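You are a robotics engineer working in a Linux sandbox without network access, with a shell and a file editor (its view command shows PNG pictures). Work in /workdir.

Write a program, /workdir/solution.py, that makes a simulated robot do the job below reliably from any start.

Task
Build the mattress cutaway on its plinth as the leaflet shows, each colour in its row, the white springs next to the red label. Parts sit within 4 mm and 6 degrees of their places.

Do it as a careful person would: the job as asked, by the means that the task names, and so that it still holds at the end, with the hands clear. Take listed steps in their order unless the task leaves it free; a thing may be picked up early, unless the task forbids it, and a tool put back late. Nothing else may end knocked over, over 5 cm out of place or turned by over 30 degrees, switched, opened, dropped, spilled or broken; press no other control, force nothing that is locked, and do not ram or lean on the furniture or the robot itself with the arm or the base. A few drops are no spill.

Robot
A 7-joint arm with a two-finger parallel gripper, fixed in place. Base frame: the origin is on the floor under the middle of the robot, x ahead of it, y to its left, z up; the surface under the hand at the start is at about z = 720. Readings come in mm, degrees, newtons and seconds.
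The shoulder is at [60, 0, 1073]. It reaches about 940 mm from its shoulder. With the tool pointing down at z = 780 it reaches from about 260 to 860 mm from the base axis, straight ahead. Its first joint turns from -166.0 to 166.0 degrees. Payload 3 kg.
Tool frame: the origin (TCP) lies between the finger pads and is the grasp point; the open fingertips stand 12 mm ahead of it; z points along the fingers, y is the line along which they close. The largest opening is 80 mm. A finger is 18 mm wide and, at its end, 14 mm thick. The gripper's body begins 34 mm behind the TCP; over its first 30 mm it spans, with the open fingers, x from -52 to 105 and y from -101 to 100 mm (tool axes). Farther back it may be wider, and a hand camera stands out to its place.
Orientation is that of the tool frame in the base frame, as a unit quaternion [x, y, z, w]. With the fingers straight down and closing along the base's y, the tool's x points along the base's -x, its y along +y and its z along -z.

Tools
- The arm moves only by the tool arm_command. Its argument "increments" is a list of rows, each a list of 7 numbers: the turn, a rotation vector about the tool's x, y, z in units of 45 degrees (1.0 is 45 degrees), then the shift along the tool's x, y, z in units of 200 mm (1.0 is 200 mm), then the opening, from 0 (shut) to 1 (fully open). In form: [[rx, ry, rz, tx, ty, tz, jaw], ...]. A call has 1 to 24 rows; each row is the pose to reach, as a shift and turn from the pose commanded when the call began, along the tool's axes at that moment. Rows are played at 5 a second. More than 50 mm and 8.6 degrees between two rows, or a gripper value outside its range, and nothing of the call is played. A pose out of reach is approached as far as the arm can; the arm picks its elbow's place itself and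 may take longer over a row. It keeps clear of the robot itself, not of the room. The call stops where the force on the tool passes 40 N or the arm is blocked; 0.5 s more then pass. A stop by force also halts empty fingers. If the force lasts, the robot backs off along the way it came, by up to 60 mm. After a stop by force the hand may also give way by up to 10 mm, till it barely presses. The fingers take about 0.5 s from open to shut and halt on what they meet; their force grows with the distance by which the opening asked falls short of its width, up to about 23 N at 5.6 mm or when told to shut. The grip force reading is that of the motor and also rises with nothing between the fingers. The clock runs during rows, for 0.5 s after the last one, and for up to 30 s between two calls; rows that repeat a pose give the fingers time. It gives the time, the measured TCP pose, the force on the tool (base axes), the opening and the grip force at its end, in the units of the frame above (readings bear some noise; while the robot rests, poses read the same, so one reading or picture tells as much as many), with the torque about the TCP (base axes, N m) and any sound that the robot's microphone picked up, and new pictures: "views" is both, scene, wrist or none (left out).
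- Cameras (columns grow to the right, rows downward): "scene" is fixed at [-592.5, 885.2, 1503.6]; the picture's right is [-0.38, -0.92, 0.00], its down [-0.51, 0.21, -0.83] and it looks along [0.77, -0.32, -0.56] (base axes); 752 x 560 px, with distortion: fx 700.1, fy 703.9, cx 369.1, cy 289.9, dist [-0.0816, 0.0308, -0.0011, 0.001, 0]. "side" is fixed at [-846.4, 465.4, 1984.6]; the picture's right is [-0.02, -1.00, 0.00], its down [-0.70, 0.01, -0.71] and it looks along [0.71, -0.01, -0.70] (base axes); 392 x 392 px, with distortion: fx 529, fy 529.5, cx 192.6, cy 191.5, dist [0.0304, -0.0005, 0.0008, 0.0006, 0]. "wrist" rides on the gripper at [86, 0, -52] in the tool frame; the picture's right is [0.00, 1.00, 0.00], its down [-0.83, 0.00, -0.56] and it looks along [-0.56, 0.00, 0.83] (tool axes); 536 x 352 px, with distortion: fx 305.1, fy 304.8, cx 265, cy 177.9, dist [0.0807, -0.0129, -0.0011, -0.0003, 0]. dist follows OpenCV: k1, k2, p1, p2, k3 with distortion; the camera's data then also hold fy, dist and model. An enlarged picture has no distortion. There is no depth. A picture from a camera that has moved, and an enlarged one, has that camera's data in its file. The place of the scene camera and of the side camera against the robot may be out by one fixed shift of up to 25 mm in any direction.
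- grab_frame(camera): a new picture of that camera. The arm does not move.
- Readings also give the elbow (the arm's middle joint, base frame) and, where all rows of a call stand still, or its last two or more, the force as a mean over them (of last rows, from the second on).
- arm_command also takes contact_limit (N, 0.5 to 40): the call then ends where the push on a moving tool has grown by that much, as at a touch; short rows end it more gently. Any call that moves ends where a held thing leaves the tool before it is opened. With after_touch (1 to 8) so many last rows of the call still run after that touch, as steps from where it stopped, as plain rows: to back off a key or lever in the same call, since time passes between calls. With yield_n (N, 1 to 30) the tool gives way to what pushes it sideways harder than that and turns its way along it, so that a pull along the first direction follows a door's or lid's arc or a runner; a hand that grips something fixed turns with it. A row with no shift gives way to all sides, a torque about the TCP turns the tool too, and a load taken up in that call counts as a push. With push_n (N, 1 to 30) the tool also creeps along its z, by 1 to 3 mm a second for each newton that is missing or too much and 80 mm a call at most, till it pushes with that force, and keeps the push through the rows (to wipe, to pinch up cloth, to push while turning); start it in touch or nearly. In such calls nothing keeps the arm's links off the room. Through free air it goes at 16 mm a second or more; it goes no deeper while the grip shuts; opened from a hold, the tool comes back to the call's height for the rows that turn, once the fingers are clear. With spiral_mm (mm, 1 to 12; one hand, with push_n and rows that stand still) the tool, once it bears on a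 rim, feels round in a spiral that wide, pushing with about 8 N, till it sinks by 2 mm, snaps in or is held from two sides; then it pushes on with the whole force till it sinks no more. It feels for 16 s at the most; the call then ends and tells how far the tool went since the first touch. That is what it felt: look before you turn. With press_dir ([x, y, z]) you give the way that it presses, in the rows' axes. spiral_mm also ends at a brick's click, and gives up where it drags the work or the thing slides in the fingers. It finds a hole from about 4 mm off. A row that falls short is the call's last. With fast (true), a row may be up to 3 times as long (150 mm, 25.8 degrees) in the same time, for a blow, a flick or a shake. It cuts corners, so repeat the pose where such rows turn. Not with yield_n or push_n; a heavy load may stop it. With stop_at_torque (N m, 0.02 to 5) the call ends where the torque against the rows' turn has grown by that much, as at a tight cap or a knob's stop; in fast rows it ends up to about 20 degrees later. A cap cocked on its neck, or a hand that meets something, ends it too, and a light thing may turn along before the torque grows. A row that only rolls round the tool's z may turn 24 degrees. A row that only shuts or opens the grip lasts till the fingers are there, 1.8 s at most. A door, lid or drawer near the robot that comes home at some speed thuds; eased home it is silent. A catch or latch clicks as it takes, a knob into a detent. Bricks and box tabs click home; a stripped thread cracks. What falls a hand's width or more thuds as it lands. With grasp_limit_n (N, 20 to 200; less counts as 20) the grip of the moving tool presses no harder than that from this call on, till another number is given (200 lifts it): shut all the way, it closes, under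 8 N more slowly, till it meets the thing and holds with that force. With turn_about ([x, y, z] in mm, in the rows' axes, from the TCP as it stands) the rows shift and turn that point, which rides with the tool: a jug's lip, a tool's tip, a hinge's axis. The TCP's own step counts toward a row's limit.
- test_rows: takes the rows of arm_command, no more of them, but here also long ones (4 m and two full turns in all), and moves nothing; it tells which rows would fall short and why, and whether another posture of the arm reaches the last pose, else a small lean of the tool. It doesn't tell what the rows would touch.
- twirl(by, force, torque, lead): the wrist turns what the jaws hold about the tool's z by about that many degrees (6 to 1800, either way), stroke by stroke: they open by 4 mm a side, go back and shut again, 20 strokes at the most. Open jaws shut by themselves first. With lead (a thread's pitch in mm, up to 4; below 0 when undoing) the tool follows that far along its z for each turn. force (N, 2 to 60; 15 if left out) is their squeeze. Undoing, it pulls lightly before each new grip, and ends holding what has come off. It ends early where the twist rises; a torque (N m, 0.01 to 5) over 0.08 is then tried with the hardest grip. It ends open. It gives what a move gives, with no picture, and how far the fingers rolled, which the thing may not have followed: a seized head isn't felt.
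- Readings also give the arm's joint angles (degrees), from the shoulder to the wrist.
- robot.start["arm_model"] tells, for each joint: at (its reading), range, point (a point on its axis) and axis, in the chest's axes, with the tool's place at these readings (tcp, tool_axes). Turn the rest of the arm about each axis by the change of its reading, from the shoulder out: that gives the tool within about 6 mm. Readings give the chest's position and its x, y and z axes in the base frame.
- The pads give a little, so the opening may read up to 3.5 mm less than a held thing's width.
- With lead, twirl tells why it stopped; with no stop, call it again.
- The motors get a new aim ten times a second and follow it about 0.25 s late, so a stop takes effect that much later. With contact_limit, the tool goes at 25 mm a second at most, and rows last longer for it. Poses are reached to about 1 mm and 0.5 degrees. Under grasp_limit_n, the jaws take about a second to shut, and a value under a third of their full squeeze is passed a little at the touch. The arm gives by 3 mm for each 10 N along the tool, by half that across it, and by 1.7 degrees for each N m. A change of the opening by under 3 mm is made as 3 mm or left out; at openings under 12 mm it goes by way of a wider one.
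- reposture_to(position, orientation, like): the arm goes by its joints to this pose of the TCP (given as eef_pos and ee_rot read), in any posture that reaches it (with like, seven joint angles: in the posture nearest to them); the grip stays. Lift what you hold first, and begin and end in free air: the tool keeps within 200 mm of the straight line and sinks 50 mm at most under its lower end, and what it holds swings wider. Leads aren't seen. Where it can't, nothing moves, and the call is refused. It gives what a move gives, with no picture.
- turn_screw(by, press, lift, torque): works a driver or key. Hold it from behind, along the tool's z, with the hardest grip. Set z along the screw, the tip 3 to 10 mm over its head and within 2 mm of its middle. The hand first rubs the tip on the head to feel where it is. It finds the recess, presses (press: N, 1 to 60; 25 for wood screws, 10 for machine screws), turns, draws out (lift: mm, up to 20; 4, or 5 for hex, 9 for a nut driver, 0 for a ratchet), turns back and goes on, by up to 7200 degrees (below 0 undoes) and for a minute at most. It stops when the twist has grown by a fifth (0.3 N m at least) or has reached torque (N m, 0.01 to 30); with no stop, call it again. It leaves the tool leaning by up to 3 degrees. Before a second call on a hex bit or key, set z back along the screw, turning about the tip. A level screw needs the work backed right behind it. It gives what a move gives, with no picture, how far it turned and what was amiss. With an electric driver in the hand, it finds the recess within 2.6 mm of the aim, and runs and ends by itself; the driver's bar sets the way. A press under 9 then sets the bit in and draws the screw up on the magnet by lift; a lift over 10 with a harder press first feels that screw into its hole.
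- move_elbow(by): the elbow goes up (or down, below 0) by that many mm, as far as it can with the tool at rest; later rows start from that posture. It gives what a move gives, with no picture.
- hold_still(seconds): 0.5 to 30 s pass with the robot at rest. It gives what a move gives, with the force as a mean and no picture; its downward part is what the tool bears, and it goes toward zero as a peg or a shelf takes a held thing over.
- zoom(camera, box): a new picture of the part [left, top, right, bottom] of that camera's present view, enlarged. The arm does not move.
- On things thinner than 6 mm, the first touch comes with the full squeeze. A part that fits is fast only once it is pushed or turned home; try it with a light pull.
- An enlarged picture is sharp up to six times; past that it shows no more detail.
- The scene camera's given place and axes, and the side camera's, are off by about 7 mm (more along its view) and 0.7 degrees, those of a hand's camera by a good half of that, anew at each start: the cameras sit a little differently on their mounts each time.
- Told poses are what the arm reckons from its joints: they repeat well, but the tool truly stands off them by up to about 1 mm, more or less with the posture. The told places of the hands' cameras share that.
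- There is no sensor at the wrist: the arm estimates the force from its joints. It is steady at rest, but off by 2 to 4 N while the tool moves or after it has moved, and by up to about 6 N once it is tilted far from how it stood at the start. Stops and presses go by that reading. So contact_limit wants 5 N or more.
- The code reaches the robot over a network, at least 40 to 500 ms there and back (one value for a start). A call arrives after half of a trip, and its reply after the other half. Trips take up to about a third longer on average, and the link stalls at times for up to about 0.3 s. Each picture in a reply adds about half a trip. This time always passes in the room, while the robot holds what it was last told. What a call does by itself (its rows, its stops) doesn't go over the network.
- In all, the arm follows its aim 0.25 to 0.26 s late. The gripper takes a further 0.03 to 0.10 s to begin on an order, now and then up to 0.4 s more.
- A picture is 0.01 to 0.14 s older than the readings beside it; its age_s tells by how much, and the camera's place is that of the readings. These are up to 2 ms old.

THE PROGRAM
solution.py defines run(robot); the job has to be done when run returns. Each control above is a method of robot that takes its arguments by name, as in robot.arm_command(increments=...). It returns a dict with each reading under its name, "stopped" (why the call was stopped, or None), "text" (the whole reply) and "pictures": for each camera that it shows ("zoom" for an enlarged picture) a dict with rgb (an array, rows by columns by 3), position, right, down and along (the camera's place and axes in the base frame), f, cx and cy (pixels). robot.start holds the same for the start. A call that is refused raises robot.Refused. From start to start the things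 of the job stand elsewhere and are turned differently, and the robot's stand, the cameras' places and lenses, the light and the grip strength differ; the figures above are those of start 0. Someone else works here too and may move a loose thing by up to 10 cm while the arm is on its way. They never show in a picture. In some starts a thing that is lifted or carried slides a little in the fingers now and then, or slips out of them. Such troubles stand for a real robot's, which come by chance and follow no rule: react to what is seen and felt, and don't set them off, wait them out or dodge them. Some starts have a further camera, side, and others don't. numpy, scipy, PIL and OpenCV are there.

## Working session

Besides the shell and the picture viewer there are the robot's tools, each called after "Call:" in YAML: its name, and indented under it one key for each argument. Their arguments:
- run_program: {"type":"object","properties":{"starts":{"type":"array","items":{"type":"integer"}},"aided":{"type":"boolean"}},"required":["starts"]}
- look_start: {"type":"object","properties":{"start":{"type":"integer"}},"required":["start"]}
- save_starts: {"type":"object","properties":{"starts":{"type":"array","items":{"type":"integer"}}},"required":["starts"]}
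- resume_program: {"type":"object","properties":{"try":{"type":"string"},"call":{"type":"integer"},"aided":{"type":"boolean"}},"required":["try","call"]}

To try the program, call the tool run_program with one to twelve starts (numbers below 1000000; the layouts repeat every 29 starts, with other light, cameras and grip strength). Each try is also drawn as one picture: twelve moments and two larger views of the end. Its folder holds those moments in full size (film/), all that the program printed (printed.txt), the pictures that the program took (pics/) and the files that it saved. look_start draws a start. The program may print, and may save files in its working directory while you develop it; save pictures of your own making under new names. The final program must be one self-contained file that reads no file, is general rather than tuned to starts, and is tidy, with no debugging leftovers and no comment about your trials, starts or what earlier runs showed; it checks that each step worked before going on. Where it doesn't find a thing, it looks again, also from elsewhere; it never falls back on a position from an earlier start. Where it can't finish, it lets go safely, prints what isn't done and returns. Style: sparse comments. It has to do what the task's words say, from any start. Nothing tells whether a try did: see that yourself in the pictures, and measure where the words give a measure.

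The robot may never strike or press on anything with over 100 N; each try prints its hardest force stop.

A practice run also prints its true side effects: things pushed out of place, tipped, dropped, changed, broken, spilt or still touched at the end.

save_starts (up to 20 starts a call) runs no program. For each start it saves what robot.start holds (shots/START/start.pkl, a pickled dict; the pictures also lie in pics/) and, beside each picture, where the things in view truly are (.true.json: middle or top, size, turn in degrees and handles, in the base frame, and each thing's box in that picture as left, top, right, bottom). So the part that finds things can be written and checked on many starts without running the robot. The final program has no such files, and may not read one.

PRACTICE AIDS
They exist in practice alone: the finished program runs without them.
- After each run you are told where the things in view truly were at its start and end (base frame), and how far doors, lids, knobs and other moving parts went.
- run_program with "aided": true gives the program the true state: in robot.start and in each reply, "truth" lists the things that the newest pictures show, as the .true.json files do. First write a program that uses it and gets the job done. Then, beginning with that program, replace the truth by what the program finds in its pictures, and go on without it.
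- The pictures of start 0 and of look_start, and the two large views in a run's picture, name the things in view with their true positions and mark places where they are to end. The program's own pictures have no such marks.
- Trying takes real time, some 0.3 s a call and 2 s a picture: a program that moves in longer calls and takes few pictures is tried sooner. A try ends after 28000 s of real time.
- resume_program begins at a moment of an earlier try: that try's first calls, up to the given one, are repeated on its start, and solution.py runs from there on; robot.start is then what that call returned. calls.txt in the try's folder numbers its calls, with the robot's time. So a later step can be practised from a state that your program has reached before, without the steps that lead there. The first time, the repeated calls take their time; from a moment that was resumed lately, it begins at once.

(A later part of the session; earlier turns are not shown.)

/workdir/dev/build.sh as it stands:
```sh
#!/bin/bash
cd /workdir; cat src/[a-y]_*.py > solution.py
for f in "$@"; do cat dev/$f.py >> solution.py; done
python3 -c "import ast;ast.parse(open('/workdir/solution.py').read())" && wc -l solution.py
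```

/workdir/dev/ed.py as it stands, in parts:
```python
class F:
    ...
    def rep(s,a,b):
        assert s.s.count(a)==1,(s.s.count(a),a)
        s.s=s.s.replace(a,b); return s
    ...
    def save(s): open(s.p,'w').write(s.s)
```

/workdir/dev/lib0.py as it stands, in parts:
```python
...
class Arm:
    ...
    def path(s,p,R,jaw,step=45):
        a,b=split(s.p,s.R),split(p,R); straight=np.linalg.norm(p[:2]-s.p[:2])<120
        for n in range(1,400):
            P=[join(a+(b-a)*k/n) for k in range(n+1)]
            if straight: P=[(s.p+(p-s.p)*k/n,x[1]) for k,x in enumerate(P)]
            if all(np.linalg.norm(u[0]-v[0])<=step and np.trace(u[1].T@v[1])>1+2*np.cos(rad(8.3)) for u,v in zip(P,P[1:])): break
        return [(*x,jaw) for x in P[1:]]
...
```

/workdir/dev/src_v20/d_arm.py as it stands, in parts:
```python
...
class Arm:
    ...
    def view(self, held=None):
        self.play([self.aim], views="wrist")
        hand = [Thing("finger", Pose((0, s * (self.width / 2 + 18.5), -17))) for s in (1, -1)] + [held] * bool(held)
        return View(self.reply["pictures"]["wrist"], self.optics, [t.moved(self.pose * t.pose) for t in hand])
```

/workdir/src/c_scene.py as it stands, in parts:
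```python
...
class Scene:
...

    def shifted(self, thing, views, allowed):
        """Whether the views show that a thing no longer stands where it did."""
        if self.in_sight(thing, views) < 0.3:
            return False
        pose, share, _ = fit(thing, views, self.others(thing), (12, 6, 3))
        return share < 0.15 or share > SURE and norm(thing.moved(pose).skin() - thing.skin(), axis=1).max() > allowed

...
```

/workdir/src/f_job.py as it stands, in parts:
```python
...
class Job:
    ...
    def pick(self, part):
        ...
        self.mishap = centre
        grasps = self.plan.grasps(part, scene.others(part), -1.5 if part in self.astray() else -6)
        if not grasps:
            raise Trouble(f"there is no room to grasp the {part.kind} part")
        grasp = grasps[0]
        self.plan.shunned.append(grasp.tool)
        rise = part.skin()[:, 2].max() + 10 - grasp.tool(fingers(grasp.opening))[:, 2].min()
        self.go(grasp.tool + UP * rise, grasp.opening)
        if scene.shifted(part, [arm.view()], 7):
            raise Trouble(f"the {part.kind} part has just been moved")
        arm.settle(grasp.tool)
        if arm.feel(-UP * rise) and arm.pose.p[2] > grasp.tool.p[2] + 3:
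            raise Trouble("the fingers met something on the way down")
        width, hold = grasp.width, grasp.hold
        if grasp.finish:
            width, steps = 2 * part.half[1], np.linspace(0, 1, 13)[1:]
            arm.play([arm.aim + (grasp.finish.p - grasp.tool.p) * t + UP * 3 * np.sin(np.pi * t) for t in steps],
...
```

```bash
cd /workdir && for s in 301 302; do echo == $s; tail -25 runs/034_start$s/printed.txt | cut -c1-160; done; grep -v "pick-check" runs/034_*/printed.txt | grep -v "has just been moved" | cut -c1-200 | head -60
```

```text
== 301
Not done: green, green, green, blue, blue, blue, white, white, white, teal, cream, pink, panel.
calls 223 robot s 565 cpu 58
== 302
Not done: green, green, green, blue, blue, blue, white, white, white, teal, cream, pink, panel.
calls 218 robot s 595 cpu 65
runs/034_start293/printed.txt:The cutaway is built.
runs/034_start293/printed.txt:calls 713 robot s 1761 cpu 148
runs/034_start294/printed.txt:The cutaway is built.
runs/034_start294/printed.txt:calls 603 robot s 1673 cpu 143
runs/034_start295/printed.txt:The cutaway is built.
runs/034_start295/printed.txt:calls 502 robot s 1407 cpu 102
runs/034_start296/printed.txt:The cutaway is built.
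runs/034_start296/printed.txt:calls 462 robot s 1084 cpu 92
runs/034_start297/printed.txt:The cutaway is built.
runs/034_start297/printed.txt:calls 375 robot s 862 cpu 75
runs/034_start298/printed.txt:The cutaway is built.
runs/034_start298/printed.txt:calls 454 robot s 1119 cpu 73
runs/034_start299/printed.txt:The cutaway is built.
runs/034_start299/printed.txt:calls 396 robot s 1088 cpu 67
runs/034_start300/printed.txt:The cutaway is built.
runs/034_start300/printed.txt:calls 607 robot s 1543 cpu 122
runs/034_start301/printed.txt:Not done: green, green, green, blue, blue, blue, white, white, white, teal, cream, pink, panel.
runs/034_start301/printed.txt:calls 223 robot s 565 cpu 58
runs/034_start302/printed.txt:Not done: green, green, green, blue, blue, blue, white, white, white, teal, cream, pink, panel.
runs/034_start302/printed.txt:calls 218 robot s 595 cpu 65
```

```bash
cd /workdir && python3 - <<'E'
import sys; sys.path.insert(0,'dev')
from ed import F
f=F('src/c_scene.py'); f.rep("def shifted(self, thing, views, allowed):","def shifted(self, thing, views, allowed=np.inf):"); f.save()
f=F('src/f_job.py'); f.rep("scene.shifted(part, [arm.view()], 7)","scene.shifted(part, [arm.view()])"); f.save()
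E
grep -n "shifted" src/*.py dev/wrap.py; grep -n -A12 "pick-check" dev/wrap.py | head -40; dev/build.sh wrap
```

```text
src/c_scene.py:187:    def shifted(self, thing, views, allowed=np.inf):
src/f_job.py:113:        if scene.shifted(scene.plinth, views, 5) or scene.shifted(scene.leaflet, views, 20):
src/f_job.py:216:        if scene.shifted(part, [arm.view()]):
dev/wrap.py:77:def _shifted(s, pre, r, thing, views, allowed):
dev/wrap.py:81:_hook(Scene, 'shifted', _shifted)
80:        _say('pick-check c%d' % (len(_LOG) - 1), thing.kind, 'sight %.2f share %.2f n %d shift %.1f' % (s.in_sight(thing, views), share, n, norm(thing.moved(pose).skin() - thing.skin(), axis=1).max()), r)
81-_hook(Scene, 'shifted', _shifted)
82-_step = Job.step
83-def _step2(j):
84-    try: _step(j)
85-    except Trouble: raise
86-    except Exception: _say('EXCEPTION', _tb.format_exc()); raise
87-Job.step = _step2
88-_init = Trouble.__init__
89-def _trouble(self, *a):
90-    _say('  TROUBLE c%d' % (len(_LOG) - 1), *a, _GAPS if 'go down' in a[0] else ''); _init(self, *a)
91-_print = print
92-def print(*a):
1588 solution.py
```

```bash
cd /workdir && sed -i 's/def _shifted(s, pre, r, thing, views, allowed):/def _shifted(s, pre, r, thing, views, allowed=0):/' dev/wrap.py && sed -n 74,82p dev/wrap.py && dev/build.sh wrap
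```

```text
    for p in s.parts:
        if p not in pre: _say('  FOLLOW c%d' % (len(_LOG) - 1), 'new', p.kind, np.round(p.pose.p))
_hook(Scene, 'follow', _followed, lambda s, parts, views: {p: p.pose.p for p in s.parts})
def _shifted(s, pre, r, thing, views, allowed=0):
    if thing.kind in STOCK:
        pose, share, n = fit(thing, views, s.others(thing), (12, 6, 3))
        _say('pick-check c%d' % (len(_LOG) - 1), thing.kind, 'sight %.2f share %.2f n %d shift %.1f' % (s.in_sight(thing, views), share, n, norm(thing.moved(pose).skin() - thing.skin(), axis=1).max()), r)
_hook(Scene, 'shifted', _shifted)
_step = Job.step
1588 solution.py
```

Call:
run_program:
  starts: [281,282,285,288,301,302]
  aided: true

```text
start 281: the program ran to its end; ended at 970 s after 434 calls; force stops 1, the hardest at 40 N; side effects: none; picture: runs/035_start281/film.png
truly, at the start (base frame, mm): sample plinth middle [495.0, 361.0, 736.0], turned -45.0 degrees; pocket spring middle [305.0, 519.0, 762.0], turned -34.0 degrees; pocket spring middle [104.0, 548.0, 762.0], turned 29.0 degrees; pocket spring middle [400.0, 554.0, 762.0], turned -121.0 degrees; pocket spring middle [240.0, 435.0, 762.0], turned -71.0 degrees; pocket spring middle [284.0, 692.0, 762.0], turned 137.0 degrees; pocket spring middle [353.0, 461.0, 762.0], turned -118.0 degrees; pocket spring middle [339.0, 609.0, 762.0], turned -102.0 degrees; pocket spring middle [232.0, 556.0, 762.0], turned 65.0 degrees; pocket spring middle [172.0, 642.0, 762.0], turned -57.0 degrees; foam edge rail middle [731.0, -13.0, 762.0], turned -58.0 degrees; foam edge rail middle [908.0, 102.0, 762.0], turned 50.0 degrees; foam strip middle [638.0, 127.0, 731.0], turned -43.0 degrees; foam strip middle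 [700.0, 184.0, 731.0], turned -45.0 degrees; foam strip middle [414.0, 207.0, 731.0], turned -38.0 degrees; quilted top panel middle [771.0, 267.0, 738.0], turned -49.0 degrees
truly, at the end (base frame, mm): sample plinth middle [495.0, 361.0, 736.0], turned -45.0 degrees; pocket spring middle [419.0, 361.0, 784.0], turned -49.0 degrees; pocket spring middle [494.0, 285.0, 784.0], turned -106.0 degrees; pocket spring middle [455.0, 322.0, 784.0], turned -27.0 degrees; foam edge rail middle [427.0, 428.0, 784.0], turned -45.0 degrees; foam edge rail middle [564.0, 293.0, 784.0], turned -45.0 degrees; foam strip middle [457.0, 322.0, 838.0], turned -45.0 degrees; foam strip middle [495.0, 361.0, 838.0], turned -45.0 degrees; foam strip middle [533.0, 399.0, 838.0], turned -45.0 degrees; quilted top panel middle [515.0, 379.0, 867.0], turned -45.0 degrees; mattress cutaway leaflet middle [631.0, 609.0, 853.0], turned -42.0 degrees
The cutaway is built.
calls 435 robot s 968 cpu 67

start 282: the program ran to its end; ended at 931 s after 415 calls; force stops 0; side effects: none; picture: runs/035_start282/film.png
truly, at the start (base frame, mm): sample plinth middle [373.0, 411.0, 736.0], turned -81.0 degrees; pocket spring middle [170.0, 681.0, 762.0], turned -46.0 degrees; pocket spring middle [15.0, 606.0, 762.0], turned -133.0 degrees; pocket spring middle [309.0, 650.0, 762.0], turned 59.0 degrees; pocket spring middle [128.0, 476.0, 762.0], turned 134.0 degrees; pocket spring middle [157.0, 766.0, 762.0], turned 144.0 degrees; pocket spring middle [205.0, 604.0, 762.0], turned -56.0 degrees; pocket spring middle [259.0, 779.0, 762.0], turned 64.0 degrees; pocket spring middle [114.0, 570.0, 762.0], turned 56.0 degrees; pocket spring middle [80.0, 655.0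, 762.0], turned -61.0 degrees; foam edge rail middle [639.0, -19.0, 762.0], turned 122.0 degrees; foam edge rail middle [777.0, 253.0, 762.0], turned 116.0 degrees; foam strip middle [533.0, 167.0, 731.0], turned -45.0 degrees; foam strip middle [625.0, 202.0, 731.0], turned -54.0 degrees; foam strip middle [498.0, 88.0, 731.0], turned -40.0 degrees; quilted top panel middle [732.0, 391.0, 738.0], turned -138.0 degrees
truly, at the end (base frame, mm): sample plinth middle [373.0, 411.0, 736.0], turned -81.0 degrees; pocket spring middle [327.0, 349.0, 784.0], turned -36.0 degrees; pocket spring middle [312.0, 456.0, 784.0], turned 148.0 degrees; pocket spring middle [319.0, 402.0, 784.0], turned 108.0 degrees; foam edge rail middle [359.0, 505.0, 784.0], turned -81.0 degrees; foam edge rail middle [388.0, 316.0, 784.0], turned 99.0 degrees; foam strip middle [319.0, 403.0, 838.0], turned -81.0 degrees; foam strip middle [373.0, 411.0, 838.0], turned -81.0 degrees; foam strip middle [427.0, 419.0, 838.0], turned -81.0 degrees; quilted top panel middle [400.0, 415.0, 867.0], turned 99.0 degrees; mattress cutaway leaflet middle [533.0, 645.0, 853.0], turned -43.0 degrees
The cutaway is built.
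calls 416 robot s 929 cpu 61

start 285: the program ran to its end; ended at 1249 s after 545 calls; force stops 0; side effects: none; picture: runs/035_start285/film.png
truly, at the start (base frame, mm): sample plinth middle [503.0, 454.0, 736.0], turned -49.0 degrees; pocket spring middle [228.0, 605.0, 762.0], turned -25.0 degrees; pocket spring middle [134.0, 599.0, 762.0], turned -49.0 degrees; pocket spring middle [403.0, 629.0, 762.0], turned -28.0 degrees; pocket spring middle [364.0, 361.0, 762.0], turned 132.0 degrees; pocket spring middle [265.0, 782.0, 762.0], turned 2.0 degrees; pocket spring middle [331.0, 578.0, 762.0], turned 159.0 degrees; pocket spring middle [333.0, 728.0, 762.0], turned 49.0 degrees; pocket spring middle [263.0, 486.0, 762.0], turned 73.0 degrees; pocket spring middle [215.0, 702.0, 762.0], turned 126.0 degrees; foam edge rail middle [820.0, 86.0, 762.0], turned 80.0 degrees; foam edge rail middle [913.0, 225.0, 762.0], turned -149.0 degrees; foam strip middle [631.0, 221.0, 731.0], turned -44.0 degrees; foam strip middle [690.0, 272.0, 731.0], turned -41.0 degrees; foam strip middle [488.0, 225.0, 731.0], turned 136.0 degrees; quilted top panel middle [826.0, 380.0, 738.0], turned 47.0 degrees
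truly, at the end (base frame, mm): sample plinth middle [503.0, 454.0, 736.0], turned -49.0 degrees; pocket spring middle [498.0, 380.0, 784.0], turned 26.0 degrees; pocket spring middle [427.0, 460.0, 784.0], turned -88.0 degrees; pocket spring middle [462.0, 420.0, 784.0], turned -20.0 degrees; pocket spring middle [468.0, 494.0, 784.0], turned 128.0 degrees; pocket spring middle [507.0, 530.0, 784.0], turned 113.0 degrees; foam edge rail middle [437.0, 530.0, 786.0], turned 131.0 degrees; foam edge rail middle [567.0, 381.0, 784.0], turned 131.0 degrees; foam strip middle [465.0, 416.0, 839.0], turned -49.0 degrees; foam strip middle [534.0, 417.0, 838.0], turned -49.0 degrees; foam strip middle [547.0, 490.0, 839.0], turned 131.0 degrees; quilted top panel middle [523.0, 471.0, 869.0], turned 131.0 degrees; mattress cutaway leaflet middle [582.0, 704.0, 853.0], turned -40.0 degrees
The cutaway is built.
calls 546 robot s 1248 cpu 86

start 288: the program ran to its end; ended at 781 s after 321 calls; force stops 0; side effects: none; picture: runs/035_start288/film.png
truly, at the start (base frame, mm): sample plinth middle [438.0, 324.0, 736.0], turned 46.0 degrees; pocket spring middle [158.0, 556.0, 762.0], turned -45.0 degrees; pocket spring middle [21.0, 521.0, 762.0], turned 5.0 degrees; pocket spring middle [379.0, 594.0, 762.0], turned -32.0 degrees; pocket spring middle [332.0, 446.0, 762.0], turned 50.0 degrees; pocket spring middle [257.0, 758.0, 762.0], turned 11.0 degrees; pocket spring middle [225.0, 354.0, 762.0], turned 9.0 degrees; pocket spring middle [273.0, 653.0, 762.0], turned 4.0 degrees; pocket spring middle [169.0, 424.0, 762.0], turned 77.0 degrees; pocket spring middle [94.0, 597.0, 762.0], turned -175.0 degrees; foam edge rail middle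 [668.0, -53.0, 762.0], turned -80.0 degrees; foam edge rail middle [890.0, 154.0, 762.0], turned -84.0 degrees; foam strip middle [563.0, 130.0, 731.0], turned -54.0 degrees; foam strip middle [671.0, 196.0, 731.0], turned -50.0 degrees; foam strip middle [502.0, 61.0, 731.0], turned -44.0 degrees; quilted top panel middle [791.0, 344.0, 738.0], turned 29.0 degrees
truly, at the end (base frame, mm): sample plinth middle [438.0, 324.0, 736.0], turned 46.0 degrees; pocket spring middle [514.0, 326.0, 784.0], turned -88.0 degrees; pocket spring middle [440.0, 247.0, 784.0], turned -124.0 degrees; pocket spring middle [476.0, 286.0, 784.0], turned -27.0 degrees; foam edge rail middle [372.0, 255.0, 784.0], turned 46.0 degrees; foam edge rail middle [506.0, 392.0, 784.0], turned 46.0 degrees; foam strip middle [477.0, 286.0, 838.0], turned -134.0 degrees; foam strip middle [439.0, 323.0, 838.0], turned -134.0 degrees; foam strip middle [400.0, 361.0, 838.0], turned -134.0 degrees; quilted top panel middle [419.0, 342.0, 867.0], turned 46.0 degrees
The cutaway is built.
calls 322 robot s 780 cpu 56

start 301: the program ran to its end; ended at 739 s after 310 calls; force stops 0; side effects: none; picture: runs/035_start301/film.png
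truly, at the start (base frame, mm): sample plinth middle [439.0, 419.0, 736.0], turned -133.0 degrees; pocket spring middle [183.0, 628.0, 762.0], turned -132.0 degrees; pocket spring middle [4.0, 581.0, 762.0], turned -168.0 degrees; pocket spring middle [307.0, 608.0, 762.0], turned 32.0 degrees; pocket spring middle [213.0, 442.0, 762.0], turned 150.0 degrees; pocket spring middle [164.0, 792.0, 762.0], turned -20.0 degrees; pocket spring middle [259.0, 539.0, 762.0], turned -126.0 degrees; pocket spring middle [267.0, 708.0, 762.0], turned 7.0 degrees; pocket spring middle [127.0, 533.0, 762.0], turned 45.0 degrees; pocket spring middle [81.0, 651.0, 762.0], turned -19.0 degrees; foam edge rail middle [670.0, 28.0, 762.0], turned -54.0 degrees; foam edge rail middle [863.0, 201.0, 762.0], turned -31.0 degrees; foam strip middle [557.0, 198.0, 731.0], turned -41.0 degrees; foam strip middle [666.0, 237.0, 731.0], turned -32.0 degrees; foam strip middle [485.0, 140.0, 731.0], turned -48.0 degrees; quilted top panel middle [809.0, 369.0, 738.0], turned -159.0 degrees
truly, at the end (base frame, mm): sample plinth middle [439.0, 419.0, 736.0], turned -133.0 degrees; pocket spring middle [441.0, 343.0, 784.0], turned -53.0 degrees; pocket spring middle [515.0, 422.0, 784.0], turned -14.0 degrees; pocket spring middle [477.0, 383.0, 784.0], turned -72.0 degrees; foam edge rail middle [504.0, 490.0, 784.0], turned 47.0 degrees; foam edge rail middle [372.0, 350.0, 784.0], turned 47.0 degrees; foam strip middle [398.0, 457.0, 838.0], turned -133.0 degrees; foam strip middle [438.0, 419.0, 838.0], turned -133.0 degrees; foam strip middle [477.0, 382.0, 838.0], turned -133.0 degrees; quilted top panel middle [458.0, 401.0, 867.0], turned -133.0 degrees; mattress cutaway leaflet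 middle [588.0, 661.0, 853.0], turned -49.0 degrees
The cutaway is built.
calls 311 robot s 738 cpu 54

start 302: the program ran to its end; ended at 985 s after 393 calls; force stops 0; side effects: none; picture: runs/035_start302/film.png
truly, at the start (base frame, mm): sample plinth middle [402.0, 415.0, 736.0], turned 41.0 degrees; pocket spring middle [160.0, 624.0, 762.0], turned 148.0 degrees; pocket spring middle [6.0, 599.0, 762.0], turned -113.0 degrees; pocket spring middle [318.0, 631.0, 762.0], turned -155.0 degrees; pocket spring middle [151.0, 419.0, 762.0], turned 76.0 degrees; pocket spring middle [191.0, 694.0, 762.0], turned -144.0 degrees; pocket spring middle [238.0, 582.0, 762.0], turned -47.0 degrees; pocket spring middle [231.0, 761.0, 762.0], turned -92.0 degrees; pocket spring middle [207.0, 508.0, 762.0], turned 92.0 degrees; pocket spring middle [55.0, 523.0, 762.0], turned 112.0 degrees; foam edge rail middle [643.0, 63.0, 762.0], turned -39.0 degrees; foam edge rail middle [797.0, 209.0, 762.0], turned 140.0 degrees; foam strip middle [535.0, 173.0, 731.0], turned -42.0 degrees; foam strip middle [591.0, 225.0, 731.0], turned -45.0 degrees; foam strip middle [464.0, 118.0, 731.0], turned -43.0 degrees; quilted top panel middle [668.0, 302.0, 738.0], turned -45.0 degrees
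truly, at the end (base frame, mm): sample plinth middle [402.0, 414.0, 736.0], turned 41.0 degrees; pocket spring middle [479.0, 410.0, 784.0], turned 104.0 degrees; pocket spring middle [440.0, 375.0, 784.0], turned 110.0 degrees; pocket spring middle [398.0, 338.0, 784.0], turned 92.0 degrees; pocket spring middle [367.0, 456.0, 784.0], turned -140.0 degrees; pocket spring middle [326.0, 421.0, 784.0], turned 34.0 degrees; pocket spring middle [409.0, 492.0, 784.0], turned 19.0 degrees; foam edge rail middle [331.0, 352.0, 784.0], turned 41.0 degrees; foam edge rail middle [475.0, 477.0, 784.0], turned -139.0 degrees; foam strip middle [438.0, 374.0, 838.0], turned -139.0 degrees; foam strip middle [403.0, 415.0, 838.0], turned -139.0 degrees; foam strip middle [368.0, 456.0, 838.0], turned -139.0 degrees; quilted top panel middle [386.0, 435.0, 867.0], turned -139.0 degrees; mattress cutaway leaflet middle [542.0, 648.0, 853.0], turned -45.0 degrees
The cutaway is built.
calls 394 robot s 983 cpu 60
```

```bash
cd /workdir && grep pick-check runs/035_*/dev.txt | awk '$7<0.7'; grep -v "pick-check" runs/035_start285/dev.txt | cut -c1-220 | tail -90
```

```text
runs/035_start285/dev.txt:pick-check c412 panel sight 0.68 share 0.64 n 68 shift 8.8 False
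  FOLLOW c70 new green [133. 706. 762.]
  TROUBLE c70 the green part is no longer where it was 
pick c77 t186 green err [0.2 1.5 0. ] y0.0 t0 w 45.1 22.9 st [42. -0.  0.] str 625 el 1208
  put c82 green  inhand [-0. -0. -0.] t0 gap [0.0] tip [0. 0.]
    insp c86 2 seen [-0.8 -1.3] TRUE [-0.7 -1.1  0. ] y0.0 t0 
pick c92 t221 green err [1.3 1.3 0. ] y0.0 t0 w 45.1 23.2 st [41. -0.  0.] str 443 el 1318
  put c98 green  inhand [-0. -1.  0.] t1 gap [-0.0] tip [0. 0.]
    insp c102 3 seen [-0.1 -0.3] TRUE [1.  0.2 0. ] y0.0 t0 
pick c108 t258 green err [0.8 1.1 0. ] y0.0 t0 w 45.4 23.2 st [18. -0. -0.] str 691 el 1131
  put c113 green  inhand [-1. -1. -0.] t0 gap [-0.0] tip [0. 0.]
    insp c117 4 seen [-0.8 -0.9] TRUE [-0.2 -0.8  0. ] y0.0 t0 
pick c123 t291 blue err [1.9 0.1 0. ] y0.0 t0 w 45.4 22.8 st [45. -0. -0.] str 388 el 1338
  put c127 blue  inhand [-0. -1. -0.] t0 gap [-0.3] tip [5. 0.]
    insp c131 5 seen [-0.   0.2] TRUE [ 0.8 -0.2  0. ] y0.0 t0 
pick c137 t323 blue err [1.  1.1 0. ] y0.0 t0 w 45.4 23.2 st [32. -0.  0.] str 554 el 1251
  put c143 blue  inhand [-1. -1.  0.] t0 gap [-0.3] tip [-5. -0.]
    insp c147 6 seen [-0.3 -1.6] TRUE [-0.1 -0.5  0. ] y0.0 t0 
pick c157 t369 blue err [1.3 0.6 0. ] y0.0 t0 w 45.4 23.2 st [ 3. 10.  0.] str 689 el 1133
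  put c162 blue  inhand [-0. -0.  0.] t0 gap [0.2] tip [-1. -1.]
    insp c166 7 seen [-0.3 -1.3] TRUE [ 0.1 -1.4  0. ] y0.0 t0 
pick c172 t405 white err [0.5 1.5 0. ] y0.0 t0 w 45.6 23.2 st [47. -0.  0.] str 519 el 1278
  put c177 white  inhand [-1. -0. -1.] t0 gap [0.2] tip [ 4. -4.]
    insp c181 8 seen [-0.2  0.8] TRUE [-0.4  0.6  0. ] y0.0 t0 
pick c187 t440 white err [0.7 1.2 0. ] y0.0 t0 w 45.1 23.0 st [47. -0.  0.] str 543 el 1261
  put c192 white  inhand [ 0. -1.  0.] t0 gap [-0.3] tip [-4. -4.]
    insp c196 9 seen [-1.2  1.1] TRUE [-0.7  1.   0. ] y0.0 t0 
pick c205 t482 white err [0.3 1.3 0. ] y0.0 t0 w 45.4 23.1 st [23. -0. -0.] str 630 el 1213
  put c210 white  inhand [-2. -0. -0.] t0 gap [0.0] tip [ 1. -1.]
    plinth c221 fit-old [-0.1  0. ] y-0.06 share 0.96 n 422  true-model [-0.6  1.4  8. ] y-0.1 t0
    insp c221 10 seen [-0.6  0.6] TRUE [0.2 0.8 0. ] y0.0 t0 
  STOP call 228 stopped in row 1: the held thing left the tool; the commanded pose is now the measured one
pick c229 t540 teal err [ 0.3 -1.8  0. ] y-0.4 t0 w 38.4 3.4 st [109.   0.  -0.] str 413 el 1303
  put c234 teal  inhand [ 0. -0.  0.] t0 gap [0.4] tip [0. 0.]
    plinth c245 fit-old [ 0.1 -0. ] y-0.03 share 0.99 n 418  true-model [-0.6  1.4  8. ] y-0.1 t0
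    insp c245 11 seen [ 0.4 -1.3] TRUE [ 1.2 -0.8  0. ] y0.0 t0 
  STOP call 252 stopped in row 1: the held thing left the tool; the commanded pose is now the measured one
pick c253 t591 cream err [-0.9 -1.6  0. ] y-0.1 t0 w 34.3 9.1 st [116.   0.   0.] str 609 el 1203
  TROUBLE c258 the cream part has slipped out 
  SEARCH c269 lacks [] new [('cream', array([662., 295., 731.]), 0, '[ 27.9 -21.7   0. ] y0.4 t0')]
  STOP call 276 stopped in row 1: the held thing left the tool; the commanded pose is now the measured one
pick c277 t640 cream err [-40.   -1.2   0. ] y-0.0 t0 w 38.9 3.4 st [113.  -0.   0.] str 595 el 1214
  put c282 cream  inhand [40. -0.  0.] t0 gap [-1.2] tip [ -0. -16.]
    plinth c293 fit-old [ 0.2 -0.1] y-0.06 share 0.90 n 376  true-model [-0.6  1.4  8. ] y-0.1 t0
    NUDGE c293 11 (array([ 0.6, -2.4]), np.float64(-0.0), '[ 1.2 -0.8  0. ] y0.0 t0') False
    NUDGE c299 12 (array([10.9, -1.7]), np.float64(0.1), '[41.2 -1.5  0. ] y0.0 t0') True
    insp c299 12 seen [-0.  -1.7] TRUE [41.2 -1.5  0. ] y0.0 t0 
    plinth c308 fit-old [ 0.1 -0.2] y-0.07 share 0.94 n 370  true-model [-0.6  1.4  8. ] y-0.1 t0
    NUDGE c316 11 (array([20.6, -1.7]), np.float64(-0.9), '[21.   0.6  0. ] y-1.0 t0') True
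    insp c316 12 seen [13.6 -0.2] TRUE [43.3 -0.6  0. ] y0.0 t0 
    plinth c325 fit-old [ 0.1 -0. ] y-0.05 share 0.99 n 376  true-model [-0.6  1.4  8. ] y-0.1 t0
    NUDGE c331 12 (array([16.6, -0.3]), np.float64(-0.2), '[45.3  0.2  0. ] y0.0 t0') True
    insp c331 12 seen [-0.  -0.3] TRUE [45.3  0.2  0. ] y0.0 t0 
    plinth c340 fit-old [-0.1  0.1] y-0.04 share 0.89 n 379  true-model [-0.6  1.4  8. ] y-0.1 t0
  TROUBLE c341 the arm fell short 
    plinth c353 fit-old [-0.1 -0.1] y-0.06 share 0.89 n 377  true-model [-0.6  1.4  8. ] y-0.1 t0
    NUDGE c359 11 (array([-14.2,   3.1]), np.float64(0.6), '[-13.2   2.5   2. ] y1.0 t1') True
    insp c359 12 seen [0.3 0.5] TRUE [40.4  0.6  1. ] y0.0 t1 
    plinth c368 fit-old [ 0.1 -0.1] y-0.06 share 0.90 n 381  true-model [-0.6  1.4  8. ] y-0.1 t0
    NUDGE c374 12 (array([-3.8,  0.4]), np.float64(-0.5), '[48.2  0.4  0. ] y0.0 t0') True
    insp c374 12 seen [0.  0.4] TRUE [48.2  0.4  0. ] y0.0 t0 
    plinth c383 fit-old [-0.1  0. ] y-0.07 share 0.89 n 375  true-model [-0.6  1.4  8. ] y-0.1 t0
    insp c383 12 seen [3.2 0.3] TRUE [48.2  0.4  0. ] y0.0 t0 
  STOP call 390 stopped in row 1: the held thing left the tool; the commanded pose is now the measured one
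pick c391 t904 pink err [-0.4 -1.4  0. ] y0.4 t0 w 37.7 3.2 st [115.  -0.  -0.] str 537 el 1249
  put c395 pink  inhand [-0. -1.  2.] t0 gap [0.7] tip [ -0. -18.]
    plinth c406 fit-old [-0.1 -0.1] y-0.07 share 0.89 n 359  true-model [-0.6  1.4  8. ] y-0.1 t0
    insp c406 13 seen [-0.8  0.1] TRUE [ 0.3 -0.6  1.5] y0.0 t1 
pick c414 t959 panel err [ 1.6 -0.1  0. ] y-0.4 t0 w 6.0 22.6 st [21. 28. 11.] str 703 el 1061
  put c419 panel  inhand [-1. -1.  1.] t0 gap [0.2] tip [ 0. -0.]
    plinth c430 fit-old [0.  0.1] y-0.06 share 0.88 n 357  true-model [-0.6  1.4  8. ] y-0.1 t0
    insp c430 14 seen - TRUE [ 0.3 -0.8  1.5] y0.0 t1 UNPLACED [14]
pick c437 t1011 panel err [1.  1.2 1.5] y-0.1 t1 w 6.0 22.8 st [85. -0. -0.] str 571 el 1295
  put c442 panel aside inhand [-0. -0. -2.] t1 gap [-0.4] tip [0. 0.]
    plinth c453 fit-old [ 0.  -0.2] y-0.09 share 0.88 n 353  true-model [-0.6  1.4  8. ] y-0.1 t0
    insp c453 13 seen [0.6 0.7] TRUE [2.3 0.3 1.5] y0.0 t1 
pick c460 t1066 panel err [ 1.1 -0.9  0. ] y-0.1 t0 w 6.0 23.3 st [36.  0.  0.] str 661 el 1154
  put c466 panel  inhand [-1. -1. -0.] t0 gap [0.2] tip [0. 0.]
    plinth c477 fit-old [-0.1  0. ] y-0.06 share 0.89 n 360  true-model [-0.6  1.4  8. ] y-0.1 t0
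    insp c477 14 seen - TRUE [ 0.3 -0.8  1.5] y0.0 t1 UNPLACED [14]
pick c484 t1117 panel err [0.9 1.2 1.5] y0.2 t1 w 6.0 22.4 st [85.  0. -0.] str 571 el 1294
  put c490 panel aside inhand [ 0. -0. -2.] t1 gap [-0.0] tip [0. 0.]
    plinth c501 fit-old [ 0.1 -0.2] y-0.10 share 0.88 n 357  true-model [-0.6  1.4  8. ] y-0.1 t0
    NUDGE c507 11 (array([2.9, 1.9]), np.float64(-0.4), '[3.9 2.3 1. ] y0.0 t1') True
    insp c507 13 seen [2.2 0.3] TRUE [ 3.1 -0.4  1. ] y0.0 t1 
    plinth c516 fit-old [ 0.3 -0.3] y-0.09 share 0.88 n 356  true-model [-0.6  1.4  8. ] y-0.1 t0
    insp c516 13 seen [0.9 0.4] TRUE [2.3 0.3 1.5] y0.0 t1 
pick c525 t1212 panel err [ 0.7 -0.9  0. ] y0.1 t0 w 6.0 22.5 st [36. -0. -0.] str 662 el 1157
  put c530 panel  inhand [-1. -1. -1.] t0 gap [0.5] tip [0. 0.]
    plinth c541 fit-old [ 0.  -0.1] y-0.09 share 0.90 n 364  true-model [-0.6  1.4  8. ] y-0.1 t0
    insp c541 14 seen [-0.6 -1.2] TRUE [ 0.3 -0.8  1. ] y0.0 t1 
```

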